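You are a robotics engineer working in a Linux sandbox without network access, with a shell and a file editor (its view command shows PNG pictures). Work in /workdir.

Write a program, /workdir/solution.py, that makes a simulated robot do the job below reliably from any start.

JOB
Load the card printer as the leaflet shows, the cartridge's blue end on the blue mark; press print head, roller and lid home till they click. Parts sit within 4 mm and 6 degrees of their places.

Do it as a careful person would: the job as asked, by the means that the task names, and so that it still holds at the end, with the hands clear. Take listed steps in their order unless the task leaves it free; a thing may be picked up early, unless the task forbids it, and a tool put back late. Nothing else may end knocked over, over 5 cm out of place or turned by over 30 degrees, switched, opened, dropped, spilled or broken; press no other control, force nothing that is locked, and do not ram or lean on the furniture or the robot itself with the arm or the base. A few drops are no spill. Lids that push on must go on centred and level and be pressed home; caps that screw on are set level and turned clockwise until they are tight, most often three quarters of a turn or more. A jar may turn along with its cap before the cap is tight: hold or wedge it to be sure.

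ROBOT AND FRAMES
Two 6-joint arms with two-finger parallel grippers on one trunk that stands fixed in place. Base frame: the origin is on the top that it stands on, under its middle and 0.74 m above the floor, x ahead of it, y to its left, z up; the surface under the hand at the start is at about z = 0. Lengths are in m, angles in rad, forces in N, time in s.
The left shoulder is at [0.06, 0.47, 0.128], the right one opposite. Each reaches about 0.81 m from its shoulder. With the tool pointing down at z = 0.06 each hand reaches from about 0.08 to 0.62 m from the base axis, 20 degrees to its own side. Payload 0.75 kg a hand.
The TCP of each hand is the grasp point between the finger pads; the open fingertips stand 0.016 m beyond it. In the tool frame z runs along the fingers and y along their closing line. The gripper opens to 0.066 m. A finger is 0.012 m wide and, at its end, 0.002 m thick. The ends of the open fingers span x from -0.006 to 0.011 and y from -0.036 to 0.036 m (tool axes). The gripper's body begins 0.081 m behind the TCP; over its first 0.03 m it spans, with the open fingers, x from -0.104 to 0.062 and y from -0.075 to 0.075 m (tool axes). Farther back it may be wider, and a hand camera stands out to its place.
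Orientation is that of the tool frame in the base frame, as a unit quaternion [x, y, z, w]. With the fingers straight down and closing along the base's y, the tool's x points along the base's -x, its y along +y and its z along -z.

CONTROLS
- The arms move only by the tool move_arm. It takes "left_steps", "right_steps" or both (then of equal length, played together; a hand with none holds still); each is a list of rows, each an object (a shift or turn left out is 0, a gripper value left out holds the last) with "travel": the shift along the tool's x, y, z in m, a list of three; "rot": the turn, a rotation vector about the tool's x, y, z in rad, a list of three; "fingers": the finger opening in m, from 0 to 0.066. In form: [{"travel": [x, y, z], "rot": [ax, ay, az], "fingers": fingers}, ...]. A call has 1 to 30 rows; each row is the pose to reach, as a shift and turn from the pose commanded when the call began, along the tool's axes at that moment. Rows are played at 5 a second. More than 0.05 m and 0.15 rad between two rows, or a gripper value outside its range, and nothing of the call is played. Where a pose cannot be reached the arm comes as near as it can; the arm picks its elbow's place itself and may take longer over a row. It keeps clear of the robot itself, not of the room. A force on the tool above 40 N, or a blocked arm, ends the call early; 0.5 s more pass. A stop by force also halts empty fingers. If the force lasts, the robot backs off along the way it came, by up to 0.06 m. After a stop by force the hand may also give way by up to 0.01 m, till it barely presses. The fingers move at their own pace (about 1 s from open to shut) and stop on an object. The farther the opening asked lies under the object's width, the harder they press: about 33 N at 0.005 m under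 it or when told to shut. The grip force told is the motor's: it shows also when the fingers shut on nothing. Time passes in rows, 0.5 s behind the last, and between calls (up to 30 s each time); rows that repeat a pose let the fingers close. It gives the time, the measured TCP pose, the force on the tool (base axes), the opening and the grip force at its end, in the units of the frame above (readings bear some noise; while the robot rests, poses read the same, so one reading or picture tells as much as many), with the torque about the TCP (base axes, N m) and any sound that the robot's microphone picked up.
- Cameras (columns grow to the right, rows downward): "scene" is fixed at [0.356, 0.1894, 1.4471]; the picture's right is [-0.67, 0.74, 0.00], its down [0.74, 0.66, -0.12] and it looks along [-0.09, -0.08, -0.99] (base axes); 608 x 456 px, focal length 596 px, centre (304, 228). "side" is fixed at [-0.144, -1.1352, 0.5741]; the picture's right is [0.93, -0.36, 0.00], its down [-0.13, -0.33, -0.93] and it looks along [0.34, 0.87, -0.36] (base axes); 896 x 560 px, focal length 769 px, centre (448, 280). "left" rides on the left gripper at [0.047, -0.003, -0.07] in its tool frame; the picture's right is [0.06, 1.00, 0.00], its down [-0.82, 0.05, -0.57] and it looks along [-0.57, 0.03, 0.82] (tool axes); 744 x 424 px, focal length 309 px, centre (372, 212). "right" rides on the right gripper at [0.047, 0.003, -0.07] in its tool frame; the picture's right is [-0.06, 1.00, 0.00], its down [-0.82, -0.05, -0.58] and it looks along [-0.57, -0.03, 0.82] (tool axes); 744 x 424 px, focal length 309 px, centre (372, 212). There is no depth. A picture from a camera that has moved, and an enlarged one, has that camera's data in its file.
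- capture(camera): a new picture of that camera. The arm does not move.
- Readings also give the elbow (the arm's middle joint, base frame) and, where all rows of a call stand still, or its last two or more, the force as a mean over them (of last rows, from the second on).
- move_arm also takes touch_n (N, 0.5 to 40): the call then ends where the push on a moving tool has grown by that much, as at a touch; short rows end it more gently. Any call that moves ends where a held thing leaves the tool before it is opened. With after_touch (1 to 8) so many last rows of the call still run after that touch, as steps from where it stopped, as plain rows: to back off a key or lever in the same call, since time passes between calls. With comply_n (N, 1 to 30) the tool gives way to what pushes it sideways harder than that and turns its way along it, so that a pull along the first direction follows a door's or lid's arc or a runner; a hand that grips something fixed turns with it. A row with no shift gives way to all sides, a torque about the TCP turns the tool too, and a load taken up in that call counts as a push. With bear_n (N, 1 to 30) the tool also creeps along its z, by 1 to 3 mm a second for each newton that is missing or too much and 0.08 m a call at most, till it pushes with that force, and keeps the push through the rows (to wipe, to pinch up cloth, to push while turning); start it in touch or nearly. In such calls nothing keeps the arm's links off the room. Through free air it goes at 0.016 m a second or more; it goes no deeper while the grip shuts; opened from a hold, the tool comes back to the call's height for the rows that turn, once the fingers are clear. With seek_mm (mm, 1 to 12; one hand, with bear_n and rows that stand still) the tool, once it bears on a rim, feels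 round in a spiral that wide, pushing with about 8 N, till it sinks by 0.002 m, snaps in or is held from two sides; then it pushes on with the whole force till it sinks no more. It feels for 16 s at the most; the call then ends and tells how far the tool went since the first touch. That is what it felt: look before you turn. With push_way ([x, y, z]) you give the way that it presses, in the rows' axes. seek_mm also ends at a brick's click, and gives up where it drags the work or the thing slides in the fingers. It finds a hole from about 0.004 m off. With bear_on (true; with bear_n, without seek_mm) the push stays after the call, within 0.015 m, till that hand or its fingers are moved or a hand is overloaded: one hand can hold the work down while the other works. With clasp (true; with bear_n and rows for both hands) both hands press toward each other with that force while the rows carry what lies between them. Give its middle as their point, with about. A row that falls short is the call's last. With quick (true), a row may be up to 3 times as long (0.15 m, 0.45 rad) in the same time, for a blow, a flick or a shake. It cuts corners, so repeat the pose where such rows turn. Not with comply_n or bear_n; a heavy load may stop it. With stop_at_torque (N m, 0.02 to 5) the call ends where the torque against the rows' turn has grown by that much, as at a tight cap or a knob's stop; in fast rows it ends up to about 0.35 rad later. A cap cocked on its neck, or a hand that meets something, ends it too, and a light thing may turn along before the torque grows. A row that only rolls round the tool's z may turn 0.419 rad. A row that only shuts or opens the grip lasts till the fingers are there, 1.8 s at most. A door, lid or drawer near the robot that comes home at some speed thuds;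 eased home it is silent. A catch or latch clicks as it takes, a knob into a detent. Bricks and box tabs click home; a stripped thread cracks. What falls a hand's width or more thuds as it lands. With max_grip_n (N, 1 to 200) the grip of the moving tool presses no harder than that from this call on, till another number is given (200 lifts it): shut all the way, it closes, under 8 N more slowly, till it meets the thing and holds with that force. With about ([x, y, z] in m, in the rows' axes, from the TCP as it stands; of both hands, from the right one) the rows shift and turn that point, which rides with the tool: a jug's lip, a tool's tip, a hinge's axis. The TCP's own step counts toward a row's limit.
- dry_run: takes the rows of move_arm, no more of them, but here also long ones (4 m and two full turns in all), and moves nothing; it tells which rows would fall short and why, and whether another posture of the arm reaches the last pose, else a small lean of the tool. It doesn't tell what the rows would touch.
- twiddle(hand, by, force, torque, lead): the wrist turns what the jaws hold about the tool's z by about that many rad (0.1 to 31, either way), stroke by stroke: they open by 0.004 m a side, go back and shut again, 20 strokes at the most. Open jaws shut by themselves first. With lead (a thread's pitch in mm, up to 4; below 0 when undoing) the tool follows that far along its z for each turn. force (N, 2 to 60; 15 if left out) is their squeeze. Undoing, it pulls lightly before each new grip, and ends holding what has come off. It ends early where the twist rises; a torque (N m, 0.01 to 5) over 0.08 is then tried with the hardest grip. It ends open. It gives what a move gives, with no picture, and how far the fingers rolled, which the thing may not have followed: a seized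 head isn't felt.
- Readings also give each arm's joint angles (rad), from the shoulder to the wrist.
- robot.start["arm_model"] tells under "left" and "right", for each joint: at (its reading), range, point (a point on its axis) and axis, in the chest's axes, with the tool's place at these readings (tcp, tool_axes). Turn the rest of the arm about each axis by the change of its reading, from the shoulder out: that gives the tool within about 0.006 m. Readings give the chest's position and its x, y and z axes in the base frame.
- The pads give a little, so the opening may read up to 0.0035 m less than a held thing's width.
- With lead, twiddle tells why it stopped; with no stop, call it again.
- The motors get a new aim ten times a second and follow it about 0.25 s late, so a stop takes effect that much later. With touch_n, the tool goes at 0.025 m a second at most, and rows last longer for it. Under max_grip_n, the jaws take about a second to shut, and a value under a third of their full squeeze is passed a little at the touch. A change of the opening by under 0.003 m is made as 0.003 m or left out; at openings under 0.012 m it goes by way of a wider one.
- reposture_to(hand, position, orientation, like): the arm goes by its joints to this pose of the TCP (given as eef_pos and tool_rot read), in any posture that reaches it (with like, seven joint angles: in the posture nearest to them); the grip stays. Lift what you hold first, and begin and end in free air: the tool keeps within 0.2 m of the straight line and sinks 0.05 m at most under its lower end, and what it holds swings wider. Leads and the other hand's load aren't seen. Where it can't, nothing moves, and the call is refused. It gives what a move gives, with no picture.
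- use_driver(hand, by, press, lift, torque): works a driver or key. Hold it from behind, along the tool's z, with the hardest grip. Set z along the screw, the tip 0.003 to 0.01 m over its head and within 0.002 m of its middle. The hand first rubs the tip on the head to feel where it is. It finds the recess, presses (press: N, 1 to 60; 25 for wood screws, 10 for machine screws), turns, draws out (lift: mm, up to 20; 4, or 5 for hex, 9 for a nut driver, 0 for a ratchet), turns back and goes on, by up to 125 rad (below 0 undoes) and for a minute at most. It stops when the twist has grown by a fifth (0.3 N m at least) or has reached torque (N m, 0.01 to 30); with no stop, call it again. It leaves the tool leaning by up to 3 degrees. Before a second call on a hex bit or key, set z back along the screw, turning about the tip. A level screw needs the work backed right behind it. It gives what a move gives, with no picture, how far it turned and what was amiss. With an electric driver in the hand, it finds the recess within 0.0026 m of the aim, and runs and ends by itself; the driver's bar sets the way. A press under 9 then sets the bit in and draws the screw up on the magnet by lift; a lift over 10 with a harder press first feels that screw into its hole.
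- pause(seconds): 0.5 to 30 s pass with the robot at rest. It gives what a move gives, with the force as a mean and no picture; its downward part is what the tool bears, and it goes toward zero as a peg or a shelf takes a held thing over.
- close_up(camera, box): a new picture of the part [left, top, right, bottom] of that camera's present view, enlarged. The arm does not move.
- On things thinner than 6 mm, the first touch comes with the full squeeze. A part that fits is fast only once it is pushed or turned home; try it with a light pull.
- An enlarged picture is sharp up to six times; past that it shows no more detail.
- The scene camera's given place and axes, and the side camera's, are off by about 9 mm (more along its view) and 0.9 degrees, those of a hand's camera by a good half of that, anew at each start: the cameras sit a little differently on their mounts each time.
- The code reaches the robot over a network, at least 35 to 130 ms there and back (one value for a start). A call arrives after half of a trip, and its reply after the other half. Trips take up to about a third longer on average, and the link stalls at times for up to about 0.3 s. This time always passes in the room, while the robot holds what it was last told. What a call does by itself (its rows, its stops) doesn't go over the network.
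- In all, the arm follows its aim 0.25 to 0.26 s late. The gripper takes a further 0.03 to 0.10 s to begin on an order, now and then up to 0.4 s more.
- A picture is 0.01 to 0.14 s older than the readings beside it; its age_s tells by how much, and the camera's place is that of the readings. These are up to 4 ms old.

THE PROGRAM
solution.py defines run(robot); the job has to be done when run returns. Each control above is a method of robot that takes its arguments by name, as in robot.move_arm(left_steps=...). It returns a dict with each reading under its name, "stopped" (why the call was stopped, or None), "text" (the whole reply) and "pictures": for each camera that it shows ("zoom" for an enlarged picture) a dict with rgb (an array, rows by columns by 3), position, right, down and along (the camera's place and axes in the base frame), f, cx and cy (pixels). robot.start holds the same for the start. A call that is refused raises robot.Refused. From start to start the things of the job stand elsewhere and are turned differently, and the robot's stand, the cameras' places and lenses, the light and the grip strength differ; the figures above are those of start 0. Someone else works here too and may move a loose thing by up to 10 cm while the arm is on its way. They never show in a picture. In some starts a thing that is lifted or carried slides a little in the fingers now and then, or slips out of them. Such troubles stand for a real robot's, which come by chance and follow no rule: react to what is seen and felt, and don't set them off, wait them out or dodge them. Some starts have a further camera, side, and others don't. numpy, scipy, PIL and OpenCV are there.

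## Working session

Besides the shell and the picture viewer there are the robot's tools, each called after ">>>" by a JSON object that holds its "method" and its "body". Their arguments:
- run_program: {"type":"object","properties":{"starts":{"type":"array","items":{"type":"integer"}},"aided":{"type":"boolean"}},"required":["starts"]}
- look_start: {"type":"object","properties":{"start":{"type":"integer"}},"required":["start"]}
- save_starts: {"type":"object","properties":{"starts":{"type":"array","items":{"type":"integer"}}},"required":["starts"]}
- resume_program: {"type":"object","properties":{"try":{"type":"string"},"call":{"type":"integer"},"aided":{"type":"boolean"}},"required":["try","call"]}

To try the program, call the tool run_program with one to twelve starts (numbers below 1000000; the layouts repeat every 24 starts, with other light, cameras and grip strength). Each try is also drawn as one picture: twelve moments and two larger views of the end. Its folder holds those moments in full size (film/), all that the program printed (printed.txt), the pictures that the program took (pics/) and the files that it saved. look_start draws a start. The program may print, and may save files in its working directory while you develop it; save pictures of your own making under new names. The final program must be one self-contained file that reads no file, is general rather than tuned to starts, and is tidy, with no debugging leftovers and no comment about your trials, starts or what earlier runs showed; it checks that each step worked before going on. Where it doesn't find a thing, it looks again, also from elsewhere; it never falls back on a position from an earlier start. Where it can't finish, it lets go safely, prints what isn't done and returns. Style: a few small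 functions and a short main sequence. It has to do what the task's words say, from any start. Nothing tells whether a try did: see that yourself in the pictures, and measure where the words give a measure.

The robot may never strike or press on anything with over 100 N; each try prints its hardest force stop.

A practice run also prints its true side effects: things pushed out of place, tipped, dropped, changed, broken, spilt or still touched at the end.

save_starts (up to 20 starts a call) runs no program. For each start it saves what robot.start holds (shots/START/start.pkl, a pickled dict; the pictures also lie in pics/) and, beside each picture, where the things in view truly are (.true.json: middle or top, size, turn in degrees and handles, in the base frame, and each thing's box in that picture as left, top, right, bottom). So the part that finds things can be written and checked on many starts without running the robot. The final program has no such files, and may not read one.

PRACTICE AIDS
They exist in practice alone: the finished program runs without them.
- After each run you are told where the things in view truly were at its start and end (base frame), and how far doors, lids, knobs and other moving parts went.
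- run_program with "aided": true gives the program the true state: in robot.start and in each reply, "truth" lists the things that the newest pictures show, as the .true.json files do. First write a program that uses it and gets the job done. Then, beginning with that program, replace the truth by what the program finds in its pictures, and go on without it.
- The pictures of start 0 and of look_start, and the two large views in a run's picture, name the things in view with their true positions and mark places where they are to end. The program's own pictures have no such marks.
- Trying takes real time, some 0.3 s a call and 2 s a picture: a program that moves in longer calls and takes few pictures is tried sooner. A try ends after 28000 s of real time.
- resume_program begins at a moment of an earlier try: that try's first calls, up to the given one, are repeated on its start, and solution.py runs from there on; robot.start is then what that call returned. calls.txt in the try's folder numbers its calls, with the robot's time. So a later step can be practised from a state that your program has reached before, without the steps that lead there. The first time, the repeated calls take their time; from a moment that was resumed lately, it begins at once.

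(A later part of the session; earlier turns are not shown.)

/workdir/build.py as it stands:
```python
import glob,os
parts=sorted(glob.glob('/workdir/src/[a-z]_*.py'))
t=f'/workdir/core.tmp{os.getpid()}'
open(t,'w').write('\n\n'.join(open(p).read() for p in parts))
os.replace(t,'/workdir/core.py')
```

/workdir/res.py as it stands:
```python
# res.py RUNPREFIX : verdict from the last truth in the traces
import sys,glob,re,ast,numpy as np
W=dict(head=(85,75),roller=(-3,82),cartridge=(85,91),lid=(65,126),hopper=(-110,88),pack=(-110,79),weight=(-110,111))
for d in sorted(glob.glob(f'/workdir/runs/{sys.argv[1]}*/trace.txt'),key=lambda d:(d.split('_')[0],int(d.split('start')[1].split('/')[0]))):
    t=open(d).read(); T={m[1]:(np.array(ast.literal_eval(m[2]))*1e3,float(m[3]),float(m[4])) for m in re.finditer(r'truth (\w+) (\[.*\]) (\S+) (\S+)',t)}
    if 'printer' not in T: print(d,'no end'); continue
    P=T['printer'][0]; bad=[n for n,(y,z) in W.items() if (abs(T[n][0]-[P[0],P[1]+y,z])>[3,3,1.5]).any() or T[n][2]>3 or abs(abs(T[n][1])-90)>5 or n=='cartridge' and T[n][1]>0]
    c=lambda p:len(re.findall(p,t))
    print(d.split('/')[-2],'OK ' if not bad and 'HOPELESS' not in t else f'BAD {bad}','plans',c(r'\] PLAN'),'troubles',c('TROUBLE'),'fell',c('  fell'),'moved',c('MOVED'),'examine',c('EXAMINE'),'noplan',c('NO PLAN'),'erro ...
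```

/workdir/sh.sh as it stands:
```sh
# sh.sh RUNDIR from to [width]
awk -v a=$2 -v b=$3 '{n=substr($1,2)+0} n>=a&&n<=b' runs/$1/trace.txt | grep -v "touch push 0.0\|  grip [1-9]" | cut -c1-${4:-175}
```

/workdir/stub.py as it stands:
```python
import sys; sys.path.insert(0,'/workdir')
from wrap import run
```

```bash
cd /workdir && export OMP_NUM_THREADS=1 && python3 build.py && cp stub.py solution.py && cat src/e_arm.py src/g_plan.py
```

```text
# ---------------------------------------------------------------- moving a soft arm

class Trouble(Exception):
    """A step did not work, and can be tried again; `blame` is how much that speaks against the grasp."""

    def __init__(self, what, blame=1.):
        super().__init__(what)
        self.blame = blame


class Hopeless(Exception):
    """The job cannot go on."""


YIELD = 1 / np.array([72, 255, 235, 65, 72, 12])
FRICTION = MM * np.array([4.5, 11, 7, 2, 1.5, 5.5])
OPEN, SLIP = 0.066, 0.15


def read_posture(reply, hand):
    T = shift(*reply[hand + '_eef_pos'])
    T[:3, :3] = Rotation.from_quat(reply[hand + '_tool_rot']).as_matrix()
    return joint_angles(SIDE[hand], T)


def strides(side, a, b, step):
    """Postures from a (left out) to b, at most `step` apart in the tool's place and three times that in rad."""
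    for n in itertools.count(1):
        postures = np.linspace(a, b, n + 1)
        poses = [tool_pose(side, q) for q in postures]
        if max(norm(untwist(inv(A) @ B) / [1, 1, 1, 3, 3, 3]) for A, B in zip(poses, poses[1:])) < step:
            return list(postures[1:])


class Arm:
    """Commands joint postures ahead of sag and friction, and learns what its commands still miss by."""

    def __init__(self, robot, belief, hand):
        self.robot, self.belief, self.hand, self.side = robot, belief, hand, SIDE[hand]
        self.q = self.goal = read_posture(robot.start, hand)
        self.width, self.clicked, self.grasp, self.hold = robot.start[hand + '_width'], False, None, None
        self.way, self.doubt, self.bumps = np.zeros(6), 9., 0
        self.aim = self.order(self.q, 0)

    def order(self, q, push):
        """The command that holds posture q while the pads push down with `push` newtons."""
        tool, J = tool_pose(self.side, q), jacobian(self.side, q)
        loads = ((apply(tool, np.array([-0.01, 0, -0.16])), 9.5), ((tool @ PAD)[:3, 3], -push))
        torque = sum(J.T @ np.r_[0, 0, up, np.cross(point, [0, 0, up])] for point, up in loads)
        return q + FRICTION * self.way + YIELD * torque

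    def follow(self, postures, push=0., free=True, **options):
        """Go through the postures; `free` says that nothing is touched at the end."""
        orders, start = [self.aim], self.q
        for q, force in zip(postures, np.ones(len(postures)) * push):
            self.way = np.where(abs(q - self.goal) > 0.5 * MM, np.sign(q - self.goal), self.way)
            self.goal = q
            orders += strides(self.side, orders[-1], self.order(q, force), 0.032)
        for i in range(1, len(orders), 26):
            if self.play(orders[i:i + 26], **options):
                self.goal, self.way, self.doubt = self.q, np.zeros(6), 9.
                self.aim = self.order(self.q, 0)
                why = f'the {self.hand} arm was stopped: {self.reply["stopped"]}'
                if 'left the tool' in why:
                    raise Trouble(why, SLIP)
                self.bumps += free
                raise Trouble(why) if self.bumps < 6 else Hopeless(why)
        self.doubt += 0.5 + 2 * norm(self.q - start)
        if free:
            self.doubt /= 1 + self.doubt
            self.aim = self.aim + self.doubt * (self.order(self.q, 0) - self.aim)

    def play(self, orders, fingers=None, **options):
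        back = inv(tool_pose(self.side, self.aim))
        steps = [untwist(back @ tool_pose(self.side, q)) for q in orders]
        rows = [{'travel': list(x[:3]), 'rot': list(x[3:])} | ({} if fingers is None else {'fingers': fingers})
                for x in steps]
        self.reply = self.robot.move_arm(**{self.hand + '_steps': rows}, **options)
        self.aim, self.q = orders[-1], read_posture(self.reply, self.hand)
        self.width = self.reply[self.hand + '_width']
        self.clicked |= bool(re.search('heard:.*(snap|click)', self.reply['text']))
        self.belief.read(self.hand, self.q)
        return self.reply['stopped']

    def grip(self, opening, **options):
        before = np.inf
        while abs(self.width - opening) > 1.5 * MM and abs(self.width - before) > 0.3 * MM:
            before = self.width
            self.play([self.aim] * 3, fingers=opening, **options)

    def line(self, T, step=0.015, **options):
        """Take the tool straight to T."""
        A = self.belief.tool(self.hand, self.goal)
        n = 1 + int(norm(gap(A, T) / [1, 1, 1, 3, 3, 3]) / step)
        self.follow([self.belief.posture(self.hand, between(A, T, min(i / n, 1))) for i in range(1, n + 2)], **options)

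    def settle(self, T, tolerance, start, tries=6):
        """Come from `start` to T with all joints on the move, again and again till the tool rests close enough."""
        way, shares = unit(gap(start, T)[:3]), ((1, 1), (1, 1), (0.8, 0.5), (0.6, 0), (0.3, 0), (0, 0), (0, 0))
        for _ in range(tries):
            goal = self.belief.posture(self.hand, T)
            back = self.belief.posture(self.hand, start) - goal
            run_up = np.where(back < 0, -1, 1) * (0.012 - abs(back)).clip(0)
            self.follow([goal + a * back + b * run_up for a, b in shares])
            miss = gap(self.belief.tool(self.hand, self.q), T)[:3]
            if norm(miss * [1, 1, 0.5]) < tolerance or miss @ way > 5 * MM:
                break

    def holds(self, thickness):
        return abs(self.width + 0.8 * MM - thickness) < min(3 * MM, 0.45 * thickness)
# ---------------------------------------------------------------- planning

Grasp = collections.namedtuple('Grasp', 'part hand tool thickness opening cost skews')
Move = collections.namedtuple('Move', 'grasp pick goal last')
Seat = collections.namedtuple('Seat', 'holder pose depth grip clicks')

# The parts in the leaflet's order: what takes each, where, how deep it goes in, the grip it bears, whether it clicks.
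SEATS = {
    'head': Seat('printer', shift(0, HEAD_Y * MM, FLOOR * MM) @ turn(2, 90 * DEG), 7.2 * MM, 200, True),
    'roller': Seat('printer', shift(0, ROLLER_Y * MM, FLOOR * MM) @ turn(2, 90 * DEG), 7.2 * MM, 200, True),
    'cartridge': Seat('printer', shift(0, HEAD_Y * MM, FLOOR * MM), 11.4 * MM, 200, False),
    'lid': Seat('printer', shift(0, BAY * MM, 98.5 * MM), 6.5 * MM, 200, True),
    'hopper': Seat('printer', shift(0, TRAY_Y * MM, 60.3 * MM), 11.7 * MM, 22, False),
    'pack': Seat('hopper', shift(z=3 * MM), 53 * MM, 20, False),
    'weight': Seat('hopper', shift(z=33 * MM), 23 * MM, 200, False),
}

# Where each can be held: the axis that the pads close along, their place and the thickness there (mm), and a cost.
CLOSING = {'x': turn(2, 90 * DEG) @ DOWN, 'y': DOWN, 'z': turn(0, -90 * DEG) @ DOWN}
HANDLES = {
    'head': [('x', (0, 0, 17), 12, 0), ('x', (0, 0, 22), 12, 0.4), ('x', (0, 20, 4.5), 24, 1),
             ('y', (0, 0, 23.5), 28, 0.2), ('y', (0, 0, 27), 28, 0.7), ('y', (0, 0, 4.5), 60, 1.5),
             ('z', (0, 0, 14.5), 29, 0.2), ('z', (0, 27, 7.1), 14.2, 0.8)],
    'roller': [('x', (0, 0, 30), 12, 0), ('x', (0, 0, 35), 12, 0.3), ('x', (0, 29, 17), 20, 1.2),
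               ('x', (0, 31, 8), 20, 1.5), ('y', (0, 0, 31), 28, 0), ('y', (0, 0, 35), 28, 0.15),
               ('y', (0, 0, 39), 28, 0.4), ('z', (0, 29, 10.9), 21.8, 1.2)],
    'cartridge': [('y', (0, 0, 49), 12, 0), ('x', (0, 0, 49), 34, 0), ('y', (0, 0, 54), 12, 0.3),
                  ('x', (0, 0, 54), 34, 0.3), ('x', (36.5, 0, 6), 3, 1.5), ('z', (34, 45, 20.5), 41, 2)],
    'lid': [('x', (0, 0, 40), 12, 0), ('x', (0, 0, 45), 12, 0.3), ('x', (66, 0, 13), 4, 1), ('x', (66, 60, 13), 4, 2),
            ('y', (0, 0, 44), 60, 2), ('y', (0, 102, 13), 4, 1.5), ('y', (45, 102, 13), 4, 2),
            ('z', (60, 0, 16), 32, 2)],
    'hopper': [('y', (0, 45.5, 39), 3, 0), ('y', (10, 45.5, 44), 3, 0.5), ('x', (29.5, 31, 44), 3, 1),
               ('x', (0, 35, 12), 62, 2.5), ('z', (21, 0, 1.5), 3, 1)],
    'pack': [('x', (0, 0, 17), 54, 0), ('x', (0, 28, 16), 54, 1),
             ('z', (16, 0, 15), 30, 0.7), ('z', (15, 30, 15), 30, 1)],
    'weight': [('x', (0, 0, 19), 12, 0), ('x', (0, 8, 24), 12, 0.4), ('x', (0, 32, 5), 52, 1),
               ('y', (0, 0, 19), 36, 0), ('y', (0, 0, 24), 36, 0.3), ('y', (0, 0, 29), 36, 0.7),
               ('z', (18, 0, 5), 10, 1), ('z', (0, 33, 5), 10, 1.2)],
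}
LIFT, BACK = 0.065, shift(z=-0.06)
# In a tight place the hand may come in askew; the part then swings into line with the pads as they close.
SKEWS = [(PAD @ turn(0, roll * DEG) @ turn(2, spin * DEG) @ shift(z=-abs(roll) / 6 * MM) @ inv(PAD),
          abs(roll) / 6 + abs(spin) / 12) for roll in (0, -12, 12) for spin in (0, -20, 20)]
EASE = np.array([0.2, 0.2, 0.6, 0.3, 0.3, 0.3])
TABLE, WALL = np.array([[(-2, -2, -0.5), (2, 2, 0)]]), np.array([[(0, -2, 0), (2, 2, 2.)]])
BULK = {name: shape.boxes for name, shape in SHAPES.items()}
BULK['leaflet'] = MM * np.array([[(-153, -213, -200), (153, 213, 3)]])


def cloud(piece, pitch):
    """Points all through a piece of eight corners."""
    points = piece.reshape(2, 2, 2, 3)
    for axis in range(3):
        a, b = np.moveaxis(points, axis, 0)
        points = np.linspace(a, b, 2 + int(norm(b - a, axis=-1).max() / pitch), axis=axis)
    return points.reshape(-1, 3)


@functools.cache
def hand_cloud(mm, load=None, pitch=0.008):
    """Points of the fingers, the hand, the forearm and a load, each group with the clearance that it should have."""
    return [(np.vstack([cloud(piece, pitch) for piece in finger_pieces(mm * MM)]), 0.008),
            (np.vstack([cloud(piece, 0.02) for piece in HAND]), 0.018), (cloud(LIMBS[2][1], 0.035), 0.03),
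            (cloud(box_corners(SHAPES[load]), 0.02) if load else np.zeros((0, 3)), 0.012)]


def distances(obstacles, points, far=0.06):
    least = np.full(len(points), far)
    for back, boxes in obstacles:
        p = apply(back, points)
        k = np.flatnonzero(((p > boxes.min((0, 1)) - far) & (p < boxes.max((0, 1)) + far)).all(1))
        least[k] = np.minimum(least[k], np.maximum(boxes[:, :1] - p[k], p[k] - boxes[:, 1:]).max(2).min(0))
    return least


def obstacles_but(cell, *names):
    things = [(inv(cell.belief.pose(name)), BULK[name]) for name in cell.known(*names)]
    return [(EYE, ROOM.boxes), (shift(-cell.top[1, 0]), WALL)] + things


def clearance(cell, obstacles, hand, q, width, load=None):
    """How much room the arm has at a posture: 1 is enough, 0 is a touch."""
    belief = cell.belief
    frames = [belief.local[hand + ' base'] @ F for F in links(SIDE[hand], q + belief.offsets[hand])]
    places = frames[-1], frames[-1], frames[2], frames[-1] @ belief.local.get(load, EYE)
    own = [(inv(frames[i]), piece[None, [0, -1]]) for i, piece in LIMBS[:2]]
    return min(distances(obstacles + own * (F is not frames[2]), apply(F, points)).min(initial=1) / wanted
               for F, (points, wanted) in zip(places, hand_cloud(round(width / MM), load)))


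@functools.cache
def grasps_of(name):
    """All ways to take a part by a handle without touching the rest of it. Each part is the same turned half round."""
    grasps = {}
    for axis, (x, y, z), thickness, cost in HANDLES[name]:
        opening = min(round(OPEN / MM), thickness + 18)
        margin = min(2.5, (opening - thickness) / 2)

        def clear(T, *widths):
            return all(distances([(T, BULK[name])], points, 0.003).min() > (margin - 0.6) * MM
                       for mm in widths for points, _ in hand_cloud(mm, None, 0.004)[:2])

        for side, tilt, flip in itertools.product({y, -y} if x else {y}, range(0, 360, 10), (0, np.pi)):
            tool = shift(x * MM, side * MM, z * MM) @ CLOSING[axis] @ turn(1, tilt * DEG) @ turn(2, flip) @ inv(PAD)
            if clear(tool, opening, (opening + thickness) / 2 + margin, thickness + 2 * margin):
                skews = [extra if clear(tool @ skew, opening) else np.inf for skew, extra in SKEWS]
                for T, hand in itertools.product((tool, turn(2, np.pi) @ tool), SIDE):
                    grasps[(hand, *T.round(5).flat)] = Grasp(name, hand, T, thickness * MM, opening * MM, cost, skews)
    return list(grasps.values())


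def stops(T):
    """The tool's poses at a grasp, lifted from it, and drawn back from it."""
    return T, shift(z=LIFT) @ T, T @ BACK


def room_to_work(cell, obstacles, grasp, T):
    """The least clearance while a hand comes to tool pose T, grips and lifts."""
    return min(clearance(cell, obstacles, grasp.hand, cell.belief.posture(grasp.hand, V), width)
               for V, width in zip((T, *stops(T)), (grasp.thickness, grasp.opening, grasp.thickness, grasp.opening)))


def lean(T):
    return np.arccos(-T[..., 2, 2].clip(-1, 1))


def strain(cell, hand, T, opening, leeway=0.):
    """The cost of working at each tool pose in T, for being near the joints' limits or the table, or leaning."""
    cost, k = np.full(len(T), np.inf), np.flatnonzero(lean(T) < (75 + 100 * leeway) * DEG)
    body, tips = ((T[k, 2, :3] @ np.vstack(pieces).T).min(1) + T[k, 2, 3] + 0.1 * leeway
                  for pieces in (HAND, finger_pieces(opening)))
    k, body = k[(body > 0.008) & (tips > 0.001)], body[(body > 0.008) & (tips > 0.001)]
    q = cell.belief.posture(hand, np.array(stops(T[k])))
    margin = np.minimum(q - LOWEST, HIGHEST - q) / EASE
    cramp = ((1 - margin).clip(0) ** 2).sum(2).T @ [1.5, 0.5, 0.5]
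    cost[k] = cramp + lean(T[k]) ** 2 + 3 * (1 - body / 0.02).clip(0) ** 2
    cost[k[margin.min((0, 2)) < -2 * leeway]] = np.inf
    return cost


def free_spots(cell, name, rests):
    """Poses on the table at which a part can be put down, and a cost for how cramped, far off or unsteady each is."""
    pitch, low = 0.005, np.array([-0.2, -0.7, 0.01])
    ground = low + pitch * np.moveaxis(np.mgrid[:200, :280, :1], 0, -1)[:, :, 0]
    free = distances(obstacles_but(cell, name), ground.reshape(-1, 3), 0.15).reshape(ground.shape[:2])
    free = np.minimum(free, np.minimum(ground[..., :2] - cell.top[0], cell.top[1] - ground[..., :2]).min(2))
    grid, spots = level_grid(np.arange(0.07, 0.54, 0.02), np.arange(-0.48, 0.49, 0.02)).reshape(-1, 3), []
    way = norm(grid - cell.belief.pose(name)[:3, 3], axis=1)
    for (rest, rarity), a in itertools.product(rests, range(0, 360 // len(twins(name, EYE)), 30)):
        T = turn(2, a * DEG) @ rest
        under = np.round((grid[:, None] + apply(T, cloud(box_corners(SHAPES[name]), 0.04)) - low) / pitch).astype(int)
        room = free[under[..., 0], under[..., 1]].min(1)
        while room[k := room.argmax()] > 0.02:
            spots.append((shift(*grid[k]) @ T, 0.012 / min(room[k], 0.12) + 0.4 * way[k] + 30 * rarity))
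            room[norm(grid - grid[k], axis=1) < 0.05] = 0
    return [pose for pose, _ in spots], np.array([cost for _, cost in spots])


def resting_place(cell, hand, name, opening):
    """Where the part in this hand is best put down; at worst it goes down as it hangs."""
    local, obstacles = cell.belief.local[name], obstacles_but(cell, name)
    spots, cost = free_spots(cell, name, RESTS[name] + [(lying(name, DOWN @ local), 0.2)])
    tools = spots @ inv(local)
    cost += strain(cell, hand, tools, opening) + 1.5 * norm(tools[:, :3, 3] - cell.belief.pose(hand)[:3, 3], axis=1)
    for k in np.argsort(cost)[:np.isfinite(cost).sum()]:
        if all(clearance(cell, obstacles, hand, cell.belief.posture(hand, T), opening) > 0.6 for T in stops(tools[k])):
            return spots[k]
    raise Hopeless(f'there is no room for the {name}')


def teetering(name):
    """Poses on an edge from which a part drops upright when it is let go."""
    size = SHAPES[name].bounds()[1]
    return [(lying(name, turn(axis, share * np.arctan2(size[1 - axis], 0.4 * size[2]))), share / 10)
            for axis in (0, 1) for share in (0.35, 0.65)]


def cheapest_moves(cost, final):
    """The cheapest chain of (pose, grasp) for picks and placings, from a first pose to one with a final cost.

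    Also gives for each first pose and grasp the cost of the best chain that begins so.
    """
    n, to_go, before = len(SKEWS), final, None
    while not np.array_equal(to_go, before):
        placed = (cost[n:] + to_go[n:, None]).min(0) + 1.5
        before, to_go = to_go, np.minimum(final, (cost + placed).min(1))
    chain, pose = [], to_go[:n].argmin()
    while to_go[pose] < final[pose]:
        grasp = (cost[pose] + placed).argmin()
        chain += [(pose, grasp), (pose := n + (cost[n:, grasp] + to_go[n:]).argmin(), grasp)]
    return chain, cost[:n] + placed


def plan(cell, name, failures):
    """How to take a part, and where to put it next: its seat, or a spot from which that can be reached."""
    here, grasps, obstacles, n = cell.belief.pose(name), grasps_of(name), obstacles_but(cell, name), len(SKEWS)
    seats = twins(name, cell.belief.pose(SEATS[name].holder) @ SEATS[name].pose)
    spots, spot_costs = free_spots(cell, name, [rest for rest in RESTS[name] if rest[1] <= STEADY * (here[2, 2] < 0.9)])
    edges, edge_costs = free_spots(cell, name, teetering(name) if here[2, 2] < 0.9 else [])
    poses, ends = np.array([here] * n + seats + spots + edges), n + np.arange(len(seats))
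    final = np.float32([np.inf] * n + [0] * len(seats) + [np.inf] * len(spots) + [11] * len(edges))

    def tools(grasp):
        T = poses @ grasp.tool
        T[:n] @= np.array([skew for skew, _ in SKEWS])
        return T

    def costs(grasp):
        T = tools(grasp)
        blame = sum(blame for failed, blame in failures
                    if failed.hand == grasp.hand and near(failed.tool, grasp.tool, 3, 15))
        cost = strain(cell, grasp.hand, T, grasp.opening) + grasp.cost / 2 + blame
        cost[ends] = 2 * cost[ends] + (lean(T[ends]) / (32 * DEG)) ** 4
        return np.float32(cost + np.r_[grasp.skews, [0] * len(seats), spot_costs, edge_costs])

    cost, checked = np.array([costs(grasp) for grasp in grasps]).T, set()
    while True:
        chain, totals = cheapest_moves(cost, final)
        if checked.issuperset(chain):
            break
        best = np.argsort(totals, axis=None)[:12 + len(checked)]
        firsts = [divmod(k, len(grasps)) for k in best if totals.flat[k] < np.inf]
        for pose, k in set(chain + firsts) - checked:
            room = room_to_work(cell, obstacles, grasps[k], tools(grasps[k])[pose])
            cost[pose, k] += 3 * max(0, 1 - room) ** 2 if room > 0.25 else np.inf
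            checked.add((pose, k))
    if not chain:
        return None
    (start, k), (goal, _) = chain[:2]
    return Move(grasps[k], grasps[k].tool @ SKEWS[start][0], poses[goal], goal in ends)


def travel(cell, arm, T):
    """Take the tool to T, over and round all that is in the way; a load is carried no higher than it has to be."""
    belief, hand, load = cell.belief, arm.hand, cell.load_of(arm.hand)
    obstacles, shoulder = obstacles_but(cell, load) + [(EYE, TABLE)], np.array([0.06, 0.47 * arm.side])
    a, b = arm.goal, belief.posture(hand, T).clip(LOWEST, HIGHEST)

    def via(share, height, reach, floor=True):
        V = belief.tool(hand, a + share * (b - a))
        out = V[:2, 3] - shoulder
        V[:3, 3] = *(shoulder + unit(out) * np.clip(norm(out), 0.2, reach)), max(V[2, 3] * floor, height)
        return belief.posture(hand, V).clip(LOWEST, HIGHEST)

    def risk(path):
        postures = [q for a, b in itertools.pairwise(path) for q in strides(arm.side, a, b, 0.03)]
        return sum(0.02 + 0.25 * bool(load) * tool_pose(arm.side, q)[2, 3]
                   + max(0, 1.8 - clearance(cell, obstacles, hand, q, arm.width, load)) ** 3 for q in postures)

    levels = ((0.13, 0.6), (0.16, 0.58), (0.19, 0.56), (0.22, 0.53), (0.25, 0.5), (0.3, 0.42), (0.3, 0.3))
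    paths = [[a, b]] + [[a, via(0, *level), via(1, *level), b] for level in levels]
    if load:
        low = belief.tool(hand, a)[2, 3], 0.6, False
        paths += [[a, via(share / 2, *low), via(share, *low), via(share + 0.15, *level), via(1, *level), b]
                  for share in (0.35, 0.6, 0.8) for level in levels[:5]]
    arm.follow([q for q in min(paths, key=risk)[1:] for _ in range(2)])


def park(cell, *arms):
    for arm in arms:
        T = shift(0.22, 0.5 * arm.side, 0.28) @ DOWN
        if norm(gap(cell.belief.tool(arm.hand, arm.goal), T)[:3]) > 0.03:
            travel(cell, arm, T)
```

>>> {"method": "run_program", "body": {"starts": [23,47,21,4,13,7], "aided": true}}

```text
start 23: the program ran to its end; ended at 1173 s after 479 calls; force stops 0; side effects: none; picture: runs/033_start23/film.png
truly, at the start (base frame, m): ribbon cartridge middle [0.014, 0.208, 0.031], turned -103.0 degrees; card hopper middle [0.104, -0.293, 0.028], turned 171.0 degrees; blank card pack middle [0.356, 0.189, 0.015], turned -6.0 degrees; card weight middle [0.208, 0.301, 0.017], turned 83.0 degrees; print head middle [0.379, -0.051, 0.012], turned 126.0 degrees; cleaning roller middle [0.233, 0.204, 0.01], turned 118.0 degrees; printer lid middle [0.474, -0.43, 0.028], turned 9.0 degrees; card printer middle [0.255, -0.065, 0.053], turned -90.0 degrees; card printer leaflet middle [0.534, -0.06, 0.133], turned -90.0 degrees
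truly, at the end (base frame, m): ribbon cartridge middle [0.256, 0.019, 0.091], turned -90.0 degrees; card hopper middle [0.255, -0.176, 0.088], turned 90.0 degrees; blank card pack middle [0.256, -0.175, 0.079], turned 90.0 degrees; card weight middle [0.254, -0.175, 0.111], turned 90.0 degrees; print head middle [0.255, 0.02, 0.075], turned 91.0 degrees; cleaning roller middle [0.255, -0.068, 0.082], turned -90.0 degrees; printer lid middle [0.255, 0.0, 0.126], turned 90.0 degrees

start 47: the program ran to its end; ended at 1061 s after 415 calls; force stops 0; side effects: none; picture: runs/033_start47/film.png
truly, at the start (base frame, m): ribbon cartridge middle [0.014, 0.208, 0.031], turned -103.0 degrees; card hopper middle [0.104, -0.293, 0.028], turned 171.0 degrees; blank card pack middle [0.356, 0.189, 0.015], turned -6.0 degrees; card weight middle [0.208, 0.301, 0.017], turned 83.0 degrees; print head middle [0.379, -0.051, 0.012], turned 126.0 degrees; cleaning roller middle [0.233, 0.204, 0.01], turned 118.0 degrees; printer lid middle [0.474, -0.43, 0.028], turned 9.0 degrees; card printer middle [0.255, -0.065, 0.053], turned -90.0 degrees; card printer leaflet middle [0.534, -0.06, 0.133], turned -90.0 degrees
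truly, at the end (base frame, m): ribbon cartridge middle [0.255, 0.02, 0.091], turned -90.0 degrees; card hopper middle [0.255, -0.176, 0.088], turned 90.0 degrees; blank card pack middle [0.254, -0.175, 0.079], turned 90.0 degrees; card weight middle [0.254, -0.177, 0.111], turned 90.0 degrees; print head middle [0.255, 0.02, 0.075], turned 90.0 degrees; cleaning roller middle [0.255, -0.068, 0.082], turned 91.0 degrees; printer lid middle [0.255, 0.0, 0.126], turned 90.0 degrees

start 21: the program ran to its end; ended at 875 s after 373 calls; force stops 0; side effects: none; picture: runs/033_start21/film.png
truly, at the start (base frame, m): ribbon cartridge middle [0.347, 0.213, 0.031], turned 149.0 degrees; card hopper middle [0.182, -0.342, 0.028], turned 156.0 degrees; blank card pack middle [0.223, 0.348, 0.015], turned -46.0 degrees; card weight middle [0.437, 0.334, 0.017], turned 1.0 degrees; print head middle [0.116, 0.178, 0.012], turned 107.0 degrees; cleaning roller middle [0.024, 0.249, 0.01], turned -23.0 degrees; printer lid middle [0.36, -0.392, 0.028], turned -93.0 degrees; card printer middle [0.255, -0.065, 0.053], turned -90.0 degrees; card printer leaflet middle [0.534, -0.06, 0.133], turned -90.0 degrees
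truly, at the end (base frame, m): ribbon cartridge middle [0.254, 0.021, 0.091], turned -90.0 degrees; card hopper middle [0.256, -0.176, 0.088], turned 90.0 degrees; blank card pack middle [0.256, -0.176, 0.079], turned 89.0 degrees; card weight middle [0.257, -0.176, 0.111], turned 90.0 degrees; print head middle [0.255, 0.02, 0.075], turned 90.0 degrees; cleaning roller middle [0.255, -0.068, 0.082], turned 90.0 degrees; printer lid middle [0.255, 0.0, 0.126], turned -90.0 degrees

start 4: the program ran to its end; ended at 1033 s after 415 calls; force stops 0; side effects: none; picture: runs/033_start4/film.png
truly, at the start (base frame, m): ribbon cartridge middle [0.535, 0.224, 0.031], turned -109.0 degrees; card hopper middle [0.128, -0.118, 0.028], turned 34.0 degrees; blank card pack middle [0.377, 0.412, 0.015], turned -50.0 degrees; card weight middle [0.262, 0.215, 0.017], turned 5.0 degrees; print head middle [0.167, 0.144, 0.012], turned -135.0 degrees; cleaning roller middle [0.145, 0.018, 0.01], turned -49.0 degrees; printer lid middle [0.388, -0.465, 0.028], turned 109.0 degrees; card printer middle [0.305, -0.065, 0.053], turned -90.0 degrees; card printer leaflet middle [0.545, -0.087, 0.133], turned -89.0 degrees
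truly, at the end (base frame, m): ribbon cartridge middle [0.306, 0.02, 0.091], turned -90.0 degrees; card hopper middle [0.305, -0.175, 0.088], turned 90.0 degrees; blank card pack middle [0.305, -0.174, 0.079], turned 90.0 degrees; card weight middle [0.307, -0.175, 0.111], turned -90.0 degrees; print head middle [0.305, 0.02, 0.075], turned 90.0 degrees; cleaning roller middle [0.305, -0.068, 0.082], turned 90.0 degrees; printer lid middle [0.305, 0.0, 0.126], turned -90.0 degrees

start 13: the program ran to its end; ended at 977 s after 396 calls; force stops 0; side effects: none; picture: runs/033_start13/film.png
truly, at the start (base frame, m): ribbon cartridge middle [0.398, 0.322, 0.031], turned 139.0 degrees; card hopper middle [0.159, -0.2, 0.028], turned -43.0 degrees; blank card pack middle [0.03, 0.14, 0.015], turned -114.0 degrees; card weight middle [0.251, 0.456, 0.017], turned -97.0 degrees; print head middle [0.19, 0.021, 0.012], turned 171.0 degrees; cleaning roller middle [0.137, 0.15, 0.01], turned -12.0 degrees; printer lid middle [0.362, -0.375, 0.028], turned 109.0 degrees; card printer middle [0.305, -0.015, 0.053], turned -90.0 degrees; card printer leaflet middle [0.56, 0.006, 0.133], turned -85.0 degrees
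truly, at the end (base frame, m): ribbon cartridge middle [0.305, 0.071, 0.091], turned -90.0 degrees; card hopper middle [0.305, -0.125, 0.088], turned 90.0 degrees; blank card pack middle [0.305, -0.126, 0.079], turned -91.0 degrees; card weight middle [0.307, -0.124, 0.111], turned -90.0 degrees; print head middle [0.305, 0.07, 0.075], turned -90.0 degrees; cleaning roller middle [0.305, -0.018, 0.082], turned 90.0 degrees; printer lid middle [0.305, 0.05, 0.126], turned -90.0 degrees

start 7: the program ran to its end; ended at 854 s after 404 calls; force stops 0; side effects: none; picture: runs/033_start7/film.png
truly, at the start (base frame, m): ribbon cartridge middle [0.338, 0.322, 0.031], turned -126.0 degrees; card hopper middle [0.179, -0.153, 0.028], turned 123.0 degrees; blank card pack middle [0.517, 0.387, 0.015], turned -23.0 degrees; card weight middle [0.107, 0.169, 0.017], turned 167.0 degrees; print head middle [0.269, 0.514, 0.012], turned -159.0 degrees; cleaning roller middle [0.155, 0.336, 0.01], turned -171.0 degrees; printer lid middle [0.417, -0.329, 0.028], turned 8.0 degrees; card printer middle [0.355, 0.035, 0.053], turned -90.0 degrees
truly, at the end (base frame, m): ribbon cartridge middle [0.356, 0.119, 0.091], turned -90.0 degrees; card hopper middle [0.355, -0.075, 0.088], turned 90.0 degrees; blank card pack middle [0.355, -0.075, 0.079], turned 90.0 degrees; card weight middle [0.357, -0.075, 0.111], turned 90.0 degrees; print head middle [0.355, 0.12, 0.075], turned -90.0 degrees; cleaning roller middle [0.355, 0.032, 0.082], turned 90.0 degrees; printer lid middle [0.355, 0.1, 0.126], turned -90.0 degrees
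```

```bash
cd /workdir && python3 res.py 033 && for d in runs/033_*; do echo $d; grep -E "CONFIRM|TEXT|TROUBLE|NO PLAN|MOVED|fell" $d/trace.txt | grep -v "snap\|click" | cut -c1-200; done
```

```text
033_start4 OK  plans 14 troubles 0 fell 0 moved 1 examine 0 noplan 0  real 1336s
033_start7 OK  plans 12 troubles 0 fell 0 moved 0 examine 0 noplan 0  real 973s
033_start13 OK  plans 12 troubles 0 fell 0 moved 0 examine 0 noplan 0  real 1234s
033_start21 OK  plans 12 troubles 0 fell 0 moved 0 examine 0 noplan 0  real 1067s
033_start23 OK  plans 14 troubles 2 fell 1 moved 0 examine 0 noplan 0  real 1499s
033_start47 OK  plans 15 troubles 0 fell 0 moved 3 examine 0 noplan 0  real 1364s
runs/033_start13
[206] CONFIRM cartridge ok 0.74(-0 1 0 0 0 -0) 0.74(-0 1 0 -0 0 -0) 0.74(-0 1 0 0 0 -0) true (0 1 -1) -90.0 0
[281] CONFIRM hopper ok 0.64(-2 0 -0 0 0 -0) 0.64(-0 -1 -0 -0 0 -0) 0.64(-2 0 -0 0 0 -0) true (0 0 -0) 90.0 0
[335] CONFIRM pack ok 0.74(-0 -1 1 -0 -0 -1) 0.74(0 -1 1 -0 -0 -1) 0.74(0 -1 1 -0 -1 -1) true (0 0 1) -91.0 0
[394] CONFIRM weight ok 0.76(2 1 0 0 -0 0) 0.77(2 3 -0 1 0 -0) 0.78(2 1 0 0 -0 -0) true (2 1 1) -90.0 0
runs/033_start21
[196] CONFIRM cartridge ok 0.68(-1 1 1 0 -0 -0) 0.68(-0 0 0 0 -0 -0) 0.68(-1 1 1 0 -0 -0) true (-1 1 -1) -90.0 0
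[256] CONFIRM hopper ok 0.62(0 -0 1 -0 -0 -0) 0.62(1 -1 0 -0 0 -0) 0.62(0 -0 1 -0 -0 -0) true (1 -1 -0) 90.0 0
[314] CONFIRM pack ok 0.84(0 -0 1 -0 0 -1) 0.83(0 -1 1 0 0 -0) 0.84(0 -1 1 0 -0 -1) true (1 0 1) 89.0 0
[371] CONFIRM weight ok 0.70(-0 -1 -3 -1 1 0) 0.71(3 -0 -0 -0 1 0) 0.70(-0 -1 -2 -1 1 0) true (1 0 1) 90.0 0
runs/033_start23
[44]   TEXT stopped in row 21 (right hand): the held thing left the tool; the commanded pose is now the mea []
[44] TROUBLE in follow : the right arm was stopped: stopped in row 21 (right hand): the held thing left the tool; the commanded pose is now the measured one
[46]   fell head thought (0.129 -0.198 0.012) true ([0.115, -0.193, 0.012], 138.0, 90) printer (0.257 -0.061)
[225] CONFIRM cartridge ok 0.71(0 -0 1 -0 -0 -0) 0.71(0 -0 0 0 1 -0) 0.71(0 -0 1 -0 -0 -0) true (1 -1 -1) -90.0 0
[311] TROUBLE in insert : the hopper does not go in
[360] CONFIRM hopper ok 0.65(1 -1 1 0 -0 -0) 0.65(1 -1 0 0 0 -0) 0.65(1 -1 1 0 -0 -0) true (1 -1 -0) 90.0 0
[417] CONFIRM pack ok 0.72(1 1 2 -0 -1 0) 0.80(1 0 1 0 -1 0) 0.72(1 1 2 0 -1 0) true (0 0 1) 90.0 0
[476] CONFIRM weight ok 0.72(0 0 -3 -1 0 -0) 0.71(-3 1 -0 -1 -1 0) 0.72(0 0 -3 -1 0 -0) true (-1 1 1) 90.0 0
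runs/033_start4
[31]   MOVED head 53 mm
[231] CONFIRM cartridge ok 0.73(0 0 1 -0 -0 0) 0.73(-0 -0 -1 -0 -0 0) 0.73(0 0 1 -0 -0 0) true (1 -0 -1) -90.0 0
[292] CONFIRM hopper ok 0.58(1 -1 1 0 0 -0) 0.58(0 -1 1 -0 1 -0) 0.58(0 -1 1 0 1 -0) true (1 -1 -0) 90.0 0
[353] CONFIRM pack ok 0.53(-1 1 1 -0 -0 0) 0.75(-0 1 1 -0 -0 -0) 0.77(-1 1 1 -0 -0 0) true (0 1 1) 90.0 0
[413] CONFIRM weight ok 0.77(1 0 0 -0 -0 1) 0.76(2 2 -1 -1 1 0) 0.79(1 0 1 0 -0 1) true (2 0 1) -90.0 0
runs/033_start47
[223] CONFIRM cartridge ok 0.72(-0 -0 0 -0 -1 -0) 0.71(-1 -0 0 -0 -1 0) 0.71(-0 -0 0 -0 -1 -0) true (0 -0 -1) -90.0 0
[262]   MOVED hopper 32 mm
[263]   MOVED hopper 26 mm
[264]   MOVED hopper 15 mm
[297] CONFIRM hopper ok 0.65(-1 -1 1 0 -0 0) 0.65(-0 -1 0 -0 -0 -0) 0.66(-1 -1 1 0 -0 0) true (0 -1 -0) 90.0 0
[352] CONFIRM pack ok 0.79(-0 2 2 -0 0 0) 0.77(-0 2 1 0 1 -0) 0.79(-0 2 2 -0 0 0) true (-1 1 1) 90.0 0
[413] CONFIRM weight ok 0.73(-1 -1 0 -1 -0 -0) 0.74(-1 -2 -0 1 2 0) 0.77(-1 -1 0 -2 -0 -0) true (-1 -1 1) 90.0 0
runs/033_start7
[232] CONFIRM cartridge ok 0.70(1 -0 1 -0 -0 0) 0.70(0 -1 -0 -0 -1 0) 0.70(1 -0 1 -0 -0 0) true (1 -1 -1) -90.0 0
[307] CONFIRM hopper ok 0.62(-1 0 1 1 -0 -0) 0.62(-0 -1 -0 -0 -0 -0) 0.62(-1 0 1 1 -0 -0) true (0 0 -0) 90.0 0
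[364] CONFIRM pack ok 0.76(-1 1 2 0 -0 -0) 0.70(-6 17 8 -1 12 -1) 0.63(-1 1 2 -0 -0 -0) true (-1 0 1) 90.0 0
[401] CONFIRM weight ok 0.72(4 -0 -0 -0 -1 0) 0.73(2 1 1 -1 -2 0) 0.74(4 -0 -0 -0 -1 0) true (2 0 1) 90.0 0
```

```bash
cd /workdir && bash sh.sh 033_start23 255 325 190; echo; bash sh.sh 033_start47 245 275 190
```

```text
[255]   touch push 14 lag (0.5 -0.3 0.9 0.5 0.1 -0.3) F (4 10 12)
[256]   touch push 20 lag (0.4 -0.3 1.0 0.4 -0.0 -0.3) F (1 3 14)
[257]   touch push 25 lag (0.3 -0.2 0.8 0.4 -0.1 -0.4) F (4 6 19)
[258]   TEXT  ['heard: snap']
[258]   touch push 30 lag (0.5 0.6 0.2 0.4 -0.2 -0.4) F (5 10 25)
[258]   press -> True off (0.7 1.0 -0.7 0.4 -0.2 -0.4)
[258] LET_GO
[262]  look68 right lid70/1 wei81/0 
[262] SEATED lid t=670.6
[262] STATE
[262] PLAN hopper right 3  lean 10>10 (0.11 -0.29) > seat t=670.6
[265]  look69 right pri63/2 
[267]  look70 right pri58/3 hop59/1  err (-3 -3 -0) tilt 0/0
[267] PICK_UP
[270]  look71 right hop57/1 
[271]   settle (-0.9 -0.5 -1.3 -0.3 0.2 0.0) 1 calls
[273]   grip 0 -> 2.2 20.4N
[274] INSERT
[275]  look72 right H:hop48/4  inhand (-0.7 0.2 -0.4 -0.8 -0.2 -0.0) ERR (-2 -3 1) tilt 1/1
[277]  look73 right H:hop51/1  inhand (-0.4 0.0 -2.5 0.1 -0.2 -0.0) off (-0.0 -0.7 63.8 -1.3 0.0 0.7) true (0 0 62) 91 1 ERR (-2 -3 -1) tilt 1/1
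[279]  look74 right H:hop49/1  inhand (-0.2 -0.0 -2.6 0.2 -0.1 0.1) off (-0.6 0.7 22.7 -0.1 -0.0 -0.0) true (-1 0 21) 90 0 ERR (-2 -4 -1) tilt 0/0
[281]   settle (-0.3 0.4 0.8 0.0 0.1 -0.1) 2 calls
[282]  look75 right H:hop50/1  inhand (-0.2 -0.0 -2.6 0.2 -0.1 0.1) off (0.1 0.6 16.4 0.0 0.1 -0.1) true (-1 0 15) 90 0 ERR (-3 -4 -1) tilt 0/0
[282]   line_up -> None off (0.1 0.6 16.4 0.0 0.1 -0.1)
[284]  look76 right H:hop49/3  inhand (-0.1 -0.4 -1.7 -0.1 4.1 0.2) off (-3.1 -2.3 0.2 0.0 4.1 0.1) true (-1 -2 2) 90 4 ERR (-2 -3 3) tilt 4/4
[284]   sinks_to -> False off (-4.6 -2.3 0.2 0.0 4.1 0.1)
[286]  look77 right H:hop51/0  inhand (2.5 0.1 -3.9 0.1 3.3 -0.1) off (-0.3 0.1 26.9 0.1 -0.6 -0.0) true (2 0 24) 90 4 ERR (1 -3 -2) tilt 4/1
[287]   settle (0.7 0.2 -0.5 0.0 -0.2 0.0) 1 calls
[288]  look78 right H:hop53/3  inhand (4.0 0.1 -3.6 0.4 4.5 0.1) off (0.4 0.1 14.7 -0.4 1.1 -0.0) true (5 0 12) 90 3 ERR (3 -3 -2) tilt 3/1
[288]   line_up -> None off (-1.1 0.1 14.7 -0.4 1.1 -0.0)
[290]  look79 right H:hop49/1  inhand (2.7 0.0 -3.7 0.5 3.6 0.0) off (0.3 0.3 5.9 -0.1 -0.6 0.6) true (4 0 4) 91 10 ERR (2 -3 -1) tilt 10/1
[292]  look80 right H:hop50/3  inhand (3.1 0.1 -4.5 0.9 3.7 0.0) off (0.1 -0.1 6.5 -0.3 0.1 0.3) true (4 0 4) 91 10 ERR (2 -3 -2) tilt 10/0
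[294]  look81 right H:hop49/5  inhand (3.1 0.0 -5.0 1.1 3.8 -0.2) off (0.5 0.3 7.3 0.5 -0.1 0.6) true (4 0 4) 91 10 ERR (2 -3 -3) tilt 10/1
[294]   sinks_to -> False off (-1.0 0.3 7.3 0.5 -0.1 0.6)
[296]  look82 right H:hop47/4  inhand (4.3 0.0 -4.1 0.6 2.6 -0.2) off (0.4 0.3 24.4 0.5 -1.0 0.2) true (5 0 22) 90 10 ERR (4 -3 -2) tilt 10/1
[297]   settle (0.1 0.4 -0.6 -0.1 -0.1 0.0) 1 calls
[298]  look83 right H:hop50/0  inhand (2.9 0.0 -3.9 0.4 7.2 -0.0) off (0.4 0.5 14.8 -0.0 4.5 -0.0) true (7 0 13) 90 9 ERR (3 -4 -1) tilt 9/4
[299]   settle (0.5 0.0 -0.8 -0.4 -0.0 -0.1) 1 calls
[300]  look84 right H:hop47/5  inhand (5.2 0.1 -4.5 0.2 7.1 -0.2) off (0.1 -0.1 15.3 -0.2 -0.0 -0.0) true (7 -1 13) 90 14 ERR (5 -4 -2) tilt 14/0
[302]   settle (-0.0 -0.2 -0.1 0.1 0.0 -0.1) 2 calls
[303]  look85 right H:hop45/0  inhand (5.8 0.1 -3.1 0.3 9.0 -0.1) off (0.1 -0.1 14.1 -0.0 1.9 -0.1) true (9 -1 13) 90 13 ERR (6 -4 -0) tilt 13/2
[303]   line_up -> None off (-1.4 -0.1 14.1 -0.0 1.9 -0.1)
[305]  look86 right H:hop40/2  inhand (2.0 0.0 -2.9 0.8 7.7 -0.2) off (8.7 -0.2 5.0 0.1 -1.5 -0.2) true (11 -1 5) 90 12 ERR (1 -4 1) tilt 12/2
[307]  look87 right H:hop44/4  inhand (-0.6 0.3 -2.9 -0.6 6.4 -0.5) off (8.8 1.4 6.2 2.1 -1.8 -0.2) true (8 -1 5) 89 11 ERR (-2 -5 -0) tilt 11/3
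[309]  look88 right H:hop46/1  inhand (2.4 0.1 -2.5 0.0 8.0 -0.5) off (0.1 -0.1 3.6 0.1 1.2 -0.2) true (5 -1 4) 89 10 ERR (3 -4 1) tilt 10/1
[309]   sinks_to -> False off (-1.4 -0.1 3.6 0.1 1.2 -0.2)
[311]  look89 right H:hop45/1  inhand (5.5 -0.1 -7.0 -0.2 8.5 -0.6) off (-1.0 0.2 29.6 0.4 0.3 0.0) true (6 -1 25) 89 12 ERR (5 -4 -4) tilt 12/0
[311] TROUBLE in insert : the hopper does not go in
[311] STATE
[311] RECOVER
[313] SET_DOWN
[314]  look90 right H:hop45/5  inhand (7.7 -0.0 -6.5 0.2 7.1 -0.3) off (-2.4 0.3 95.3 0.4 -1.4 -0.0) true (6 0 92) 90 12 ERR (7 -3 -3) tilt 12/2
[317]  look91 right H:hop42/3  inhand (2.7 0.1 -11.2 -0.8 3.1 -0.1) ERR (-6 -3 -8) tilt 11/4
[319]  look92 right H:hop42/3  inhand (2.3 0.1 -11.6 -0.7 4.1 -0.2) ERR (-6 -4 -9) tilt 7/0
[321] LET_GO
[325]  look93 right hop55/4  err (-4 -3 0) tilt 0/0
[325] STATE
[325] PLAN hopper right 3  lean 0>0 (0.31 -0.36) > seat t=783.7

[245]  look64 right H:lid64/1  inhand (-0.4 0.0 -0.6 0.3 -0.1 0.1) off (2.1 0.1 15.2 -0.1 0.1 0.0) true (2 0 15) 90 0 ERR (2 0 0) tilt 0/0
[248]   settle (-0.1 0.2 0.9 -0.1 -0.2 0.0) 3 calls
[249]  look65 right H:lid64/1  inhand (-0.3 0.0 -0.6 0.3 -0.1 0.1) off (-0.0 0.0 11.5 -0.1 -0.1 0.1) true (0 0 11) 90 0 ERR (2 0 0) tilt 0/0
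[249]   line_up -> None off (-0.0 0.0 11.5 -0.1 -0.1 0.1)
[251]  look66 right H:lid61/1 lea74/0  inhand (-0.3 0.0 -0.6 0.3 -0.1 0.1) off (0.3 1.0 0.6 -0.0 -0.1 0.1) true (0 0 0) 90 0 ERR (1 -1 -0) tilt 0/0
[251]   sinks_to -> True off (0.3 1.0 0.6 -0.0 -0.1 0.1)
[252]   touch push 8 lag (0.1 1.0 1.1 0.0 -0.0 0.3) F (-1 -4 7)
[253]   touch push 14 lag (0.1 1.1 0.9 0.0 -0.0 0.3) F (1 0 14)
[254]   TEXT  ['heard: snap']
[254]   touch push 20 lag (-0.1 0.3 -0.1 -0.2 0.1 0.3) F (0 -3 19)
[254]   press -> True off (-0.2 0.2 -0.5 -0.2 0.1 0.3)
[254] LET_GO
[258]  look67 right lid71/1 wei79/1 lea76/0 
[258] SEATED lid t=553.9
[258] STATE
[258] PLAN hopper right 3  lean 10>10 (0.10 -0.29) > seat t=553.9
[261]  look68 right pri70/7 
[262]   MOVED hopper 32 mm
[263]   MOVED hopper 26 mm
[263]  look69 right pri72/17 hop!20/17 ?hop72d0 hop61/15  err (9 -4 -0) tilt 0/0
[263] DRAW_NEAR
[264]   MOVED hopper 15 mm
[265]  look70 right pri73/11 ?hop56d1 hop74/0  err (36 -7 16) tilt 0/89
[265] PLAN hopper right 62  lean 49>37 (0.12 -0.35) > (0.37 -0.46) tilt 23 t=600.7
[269]  look71 right ?hop47d2 ?hop24d2 ?hop47d2 hop51/2  err (4 -0 -0) tilt 0/0
[269] PLAN hopper right 3  lean 10>10 (0.16 -0.33) > seat t=643.8
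[271]  look72 right pri67/2 hop58/4 
[273]  look73 right pri70/8 ?hop54d3 hop60/4  err (3 -1 -0) tilt 0/0
[273] PICK_UP
```

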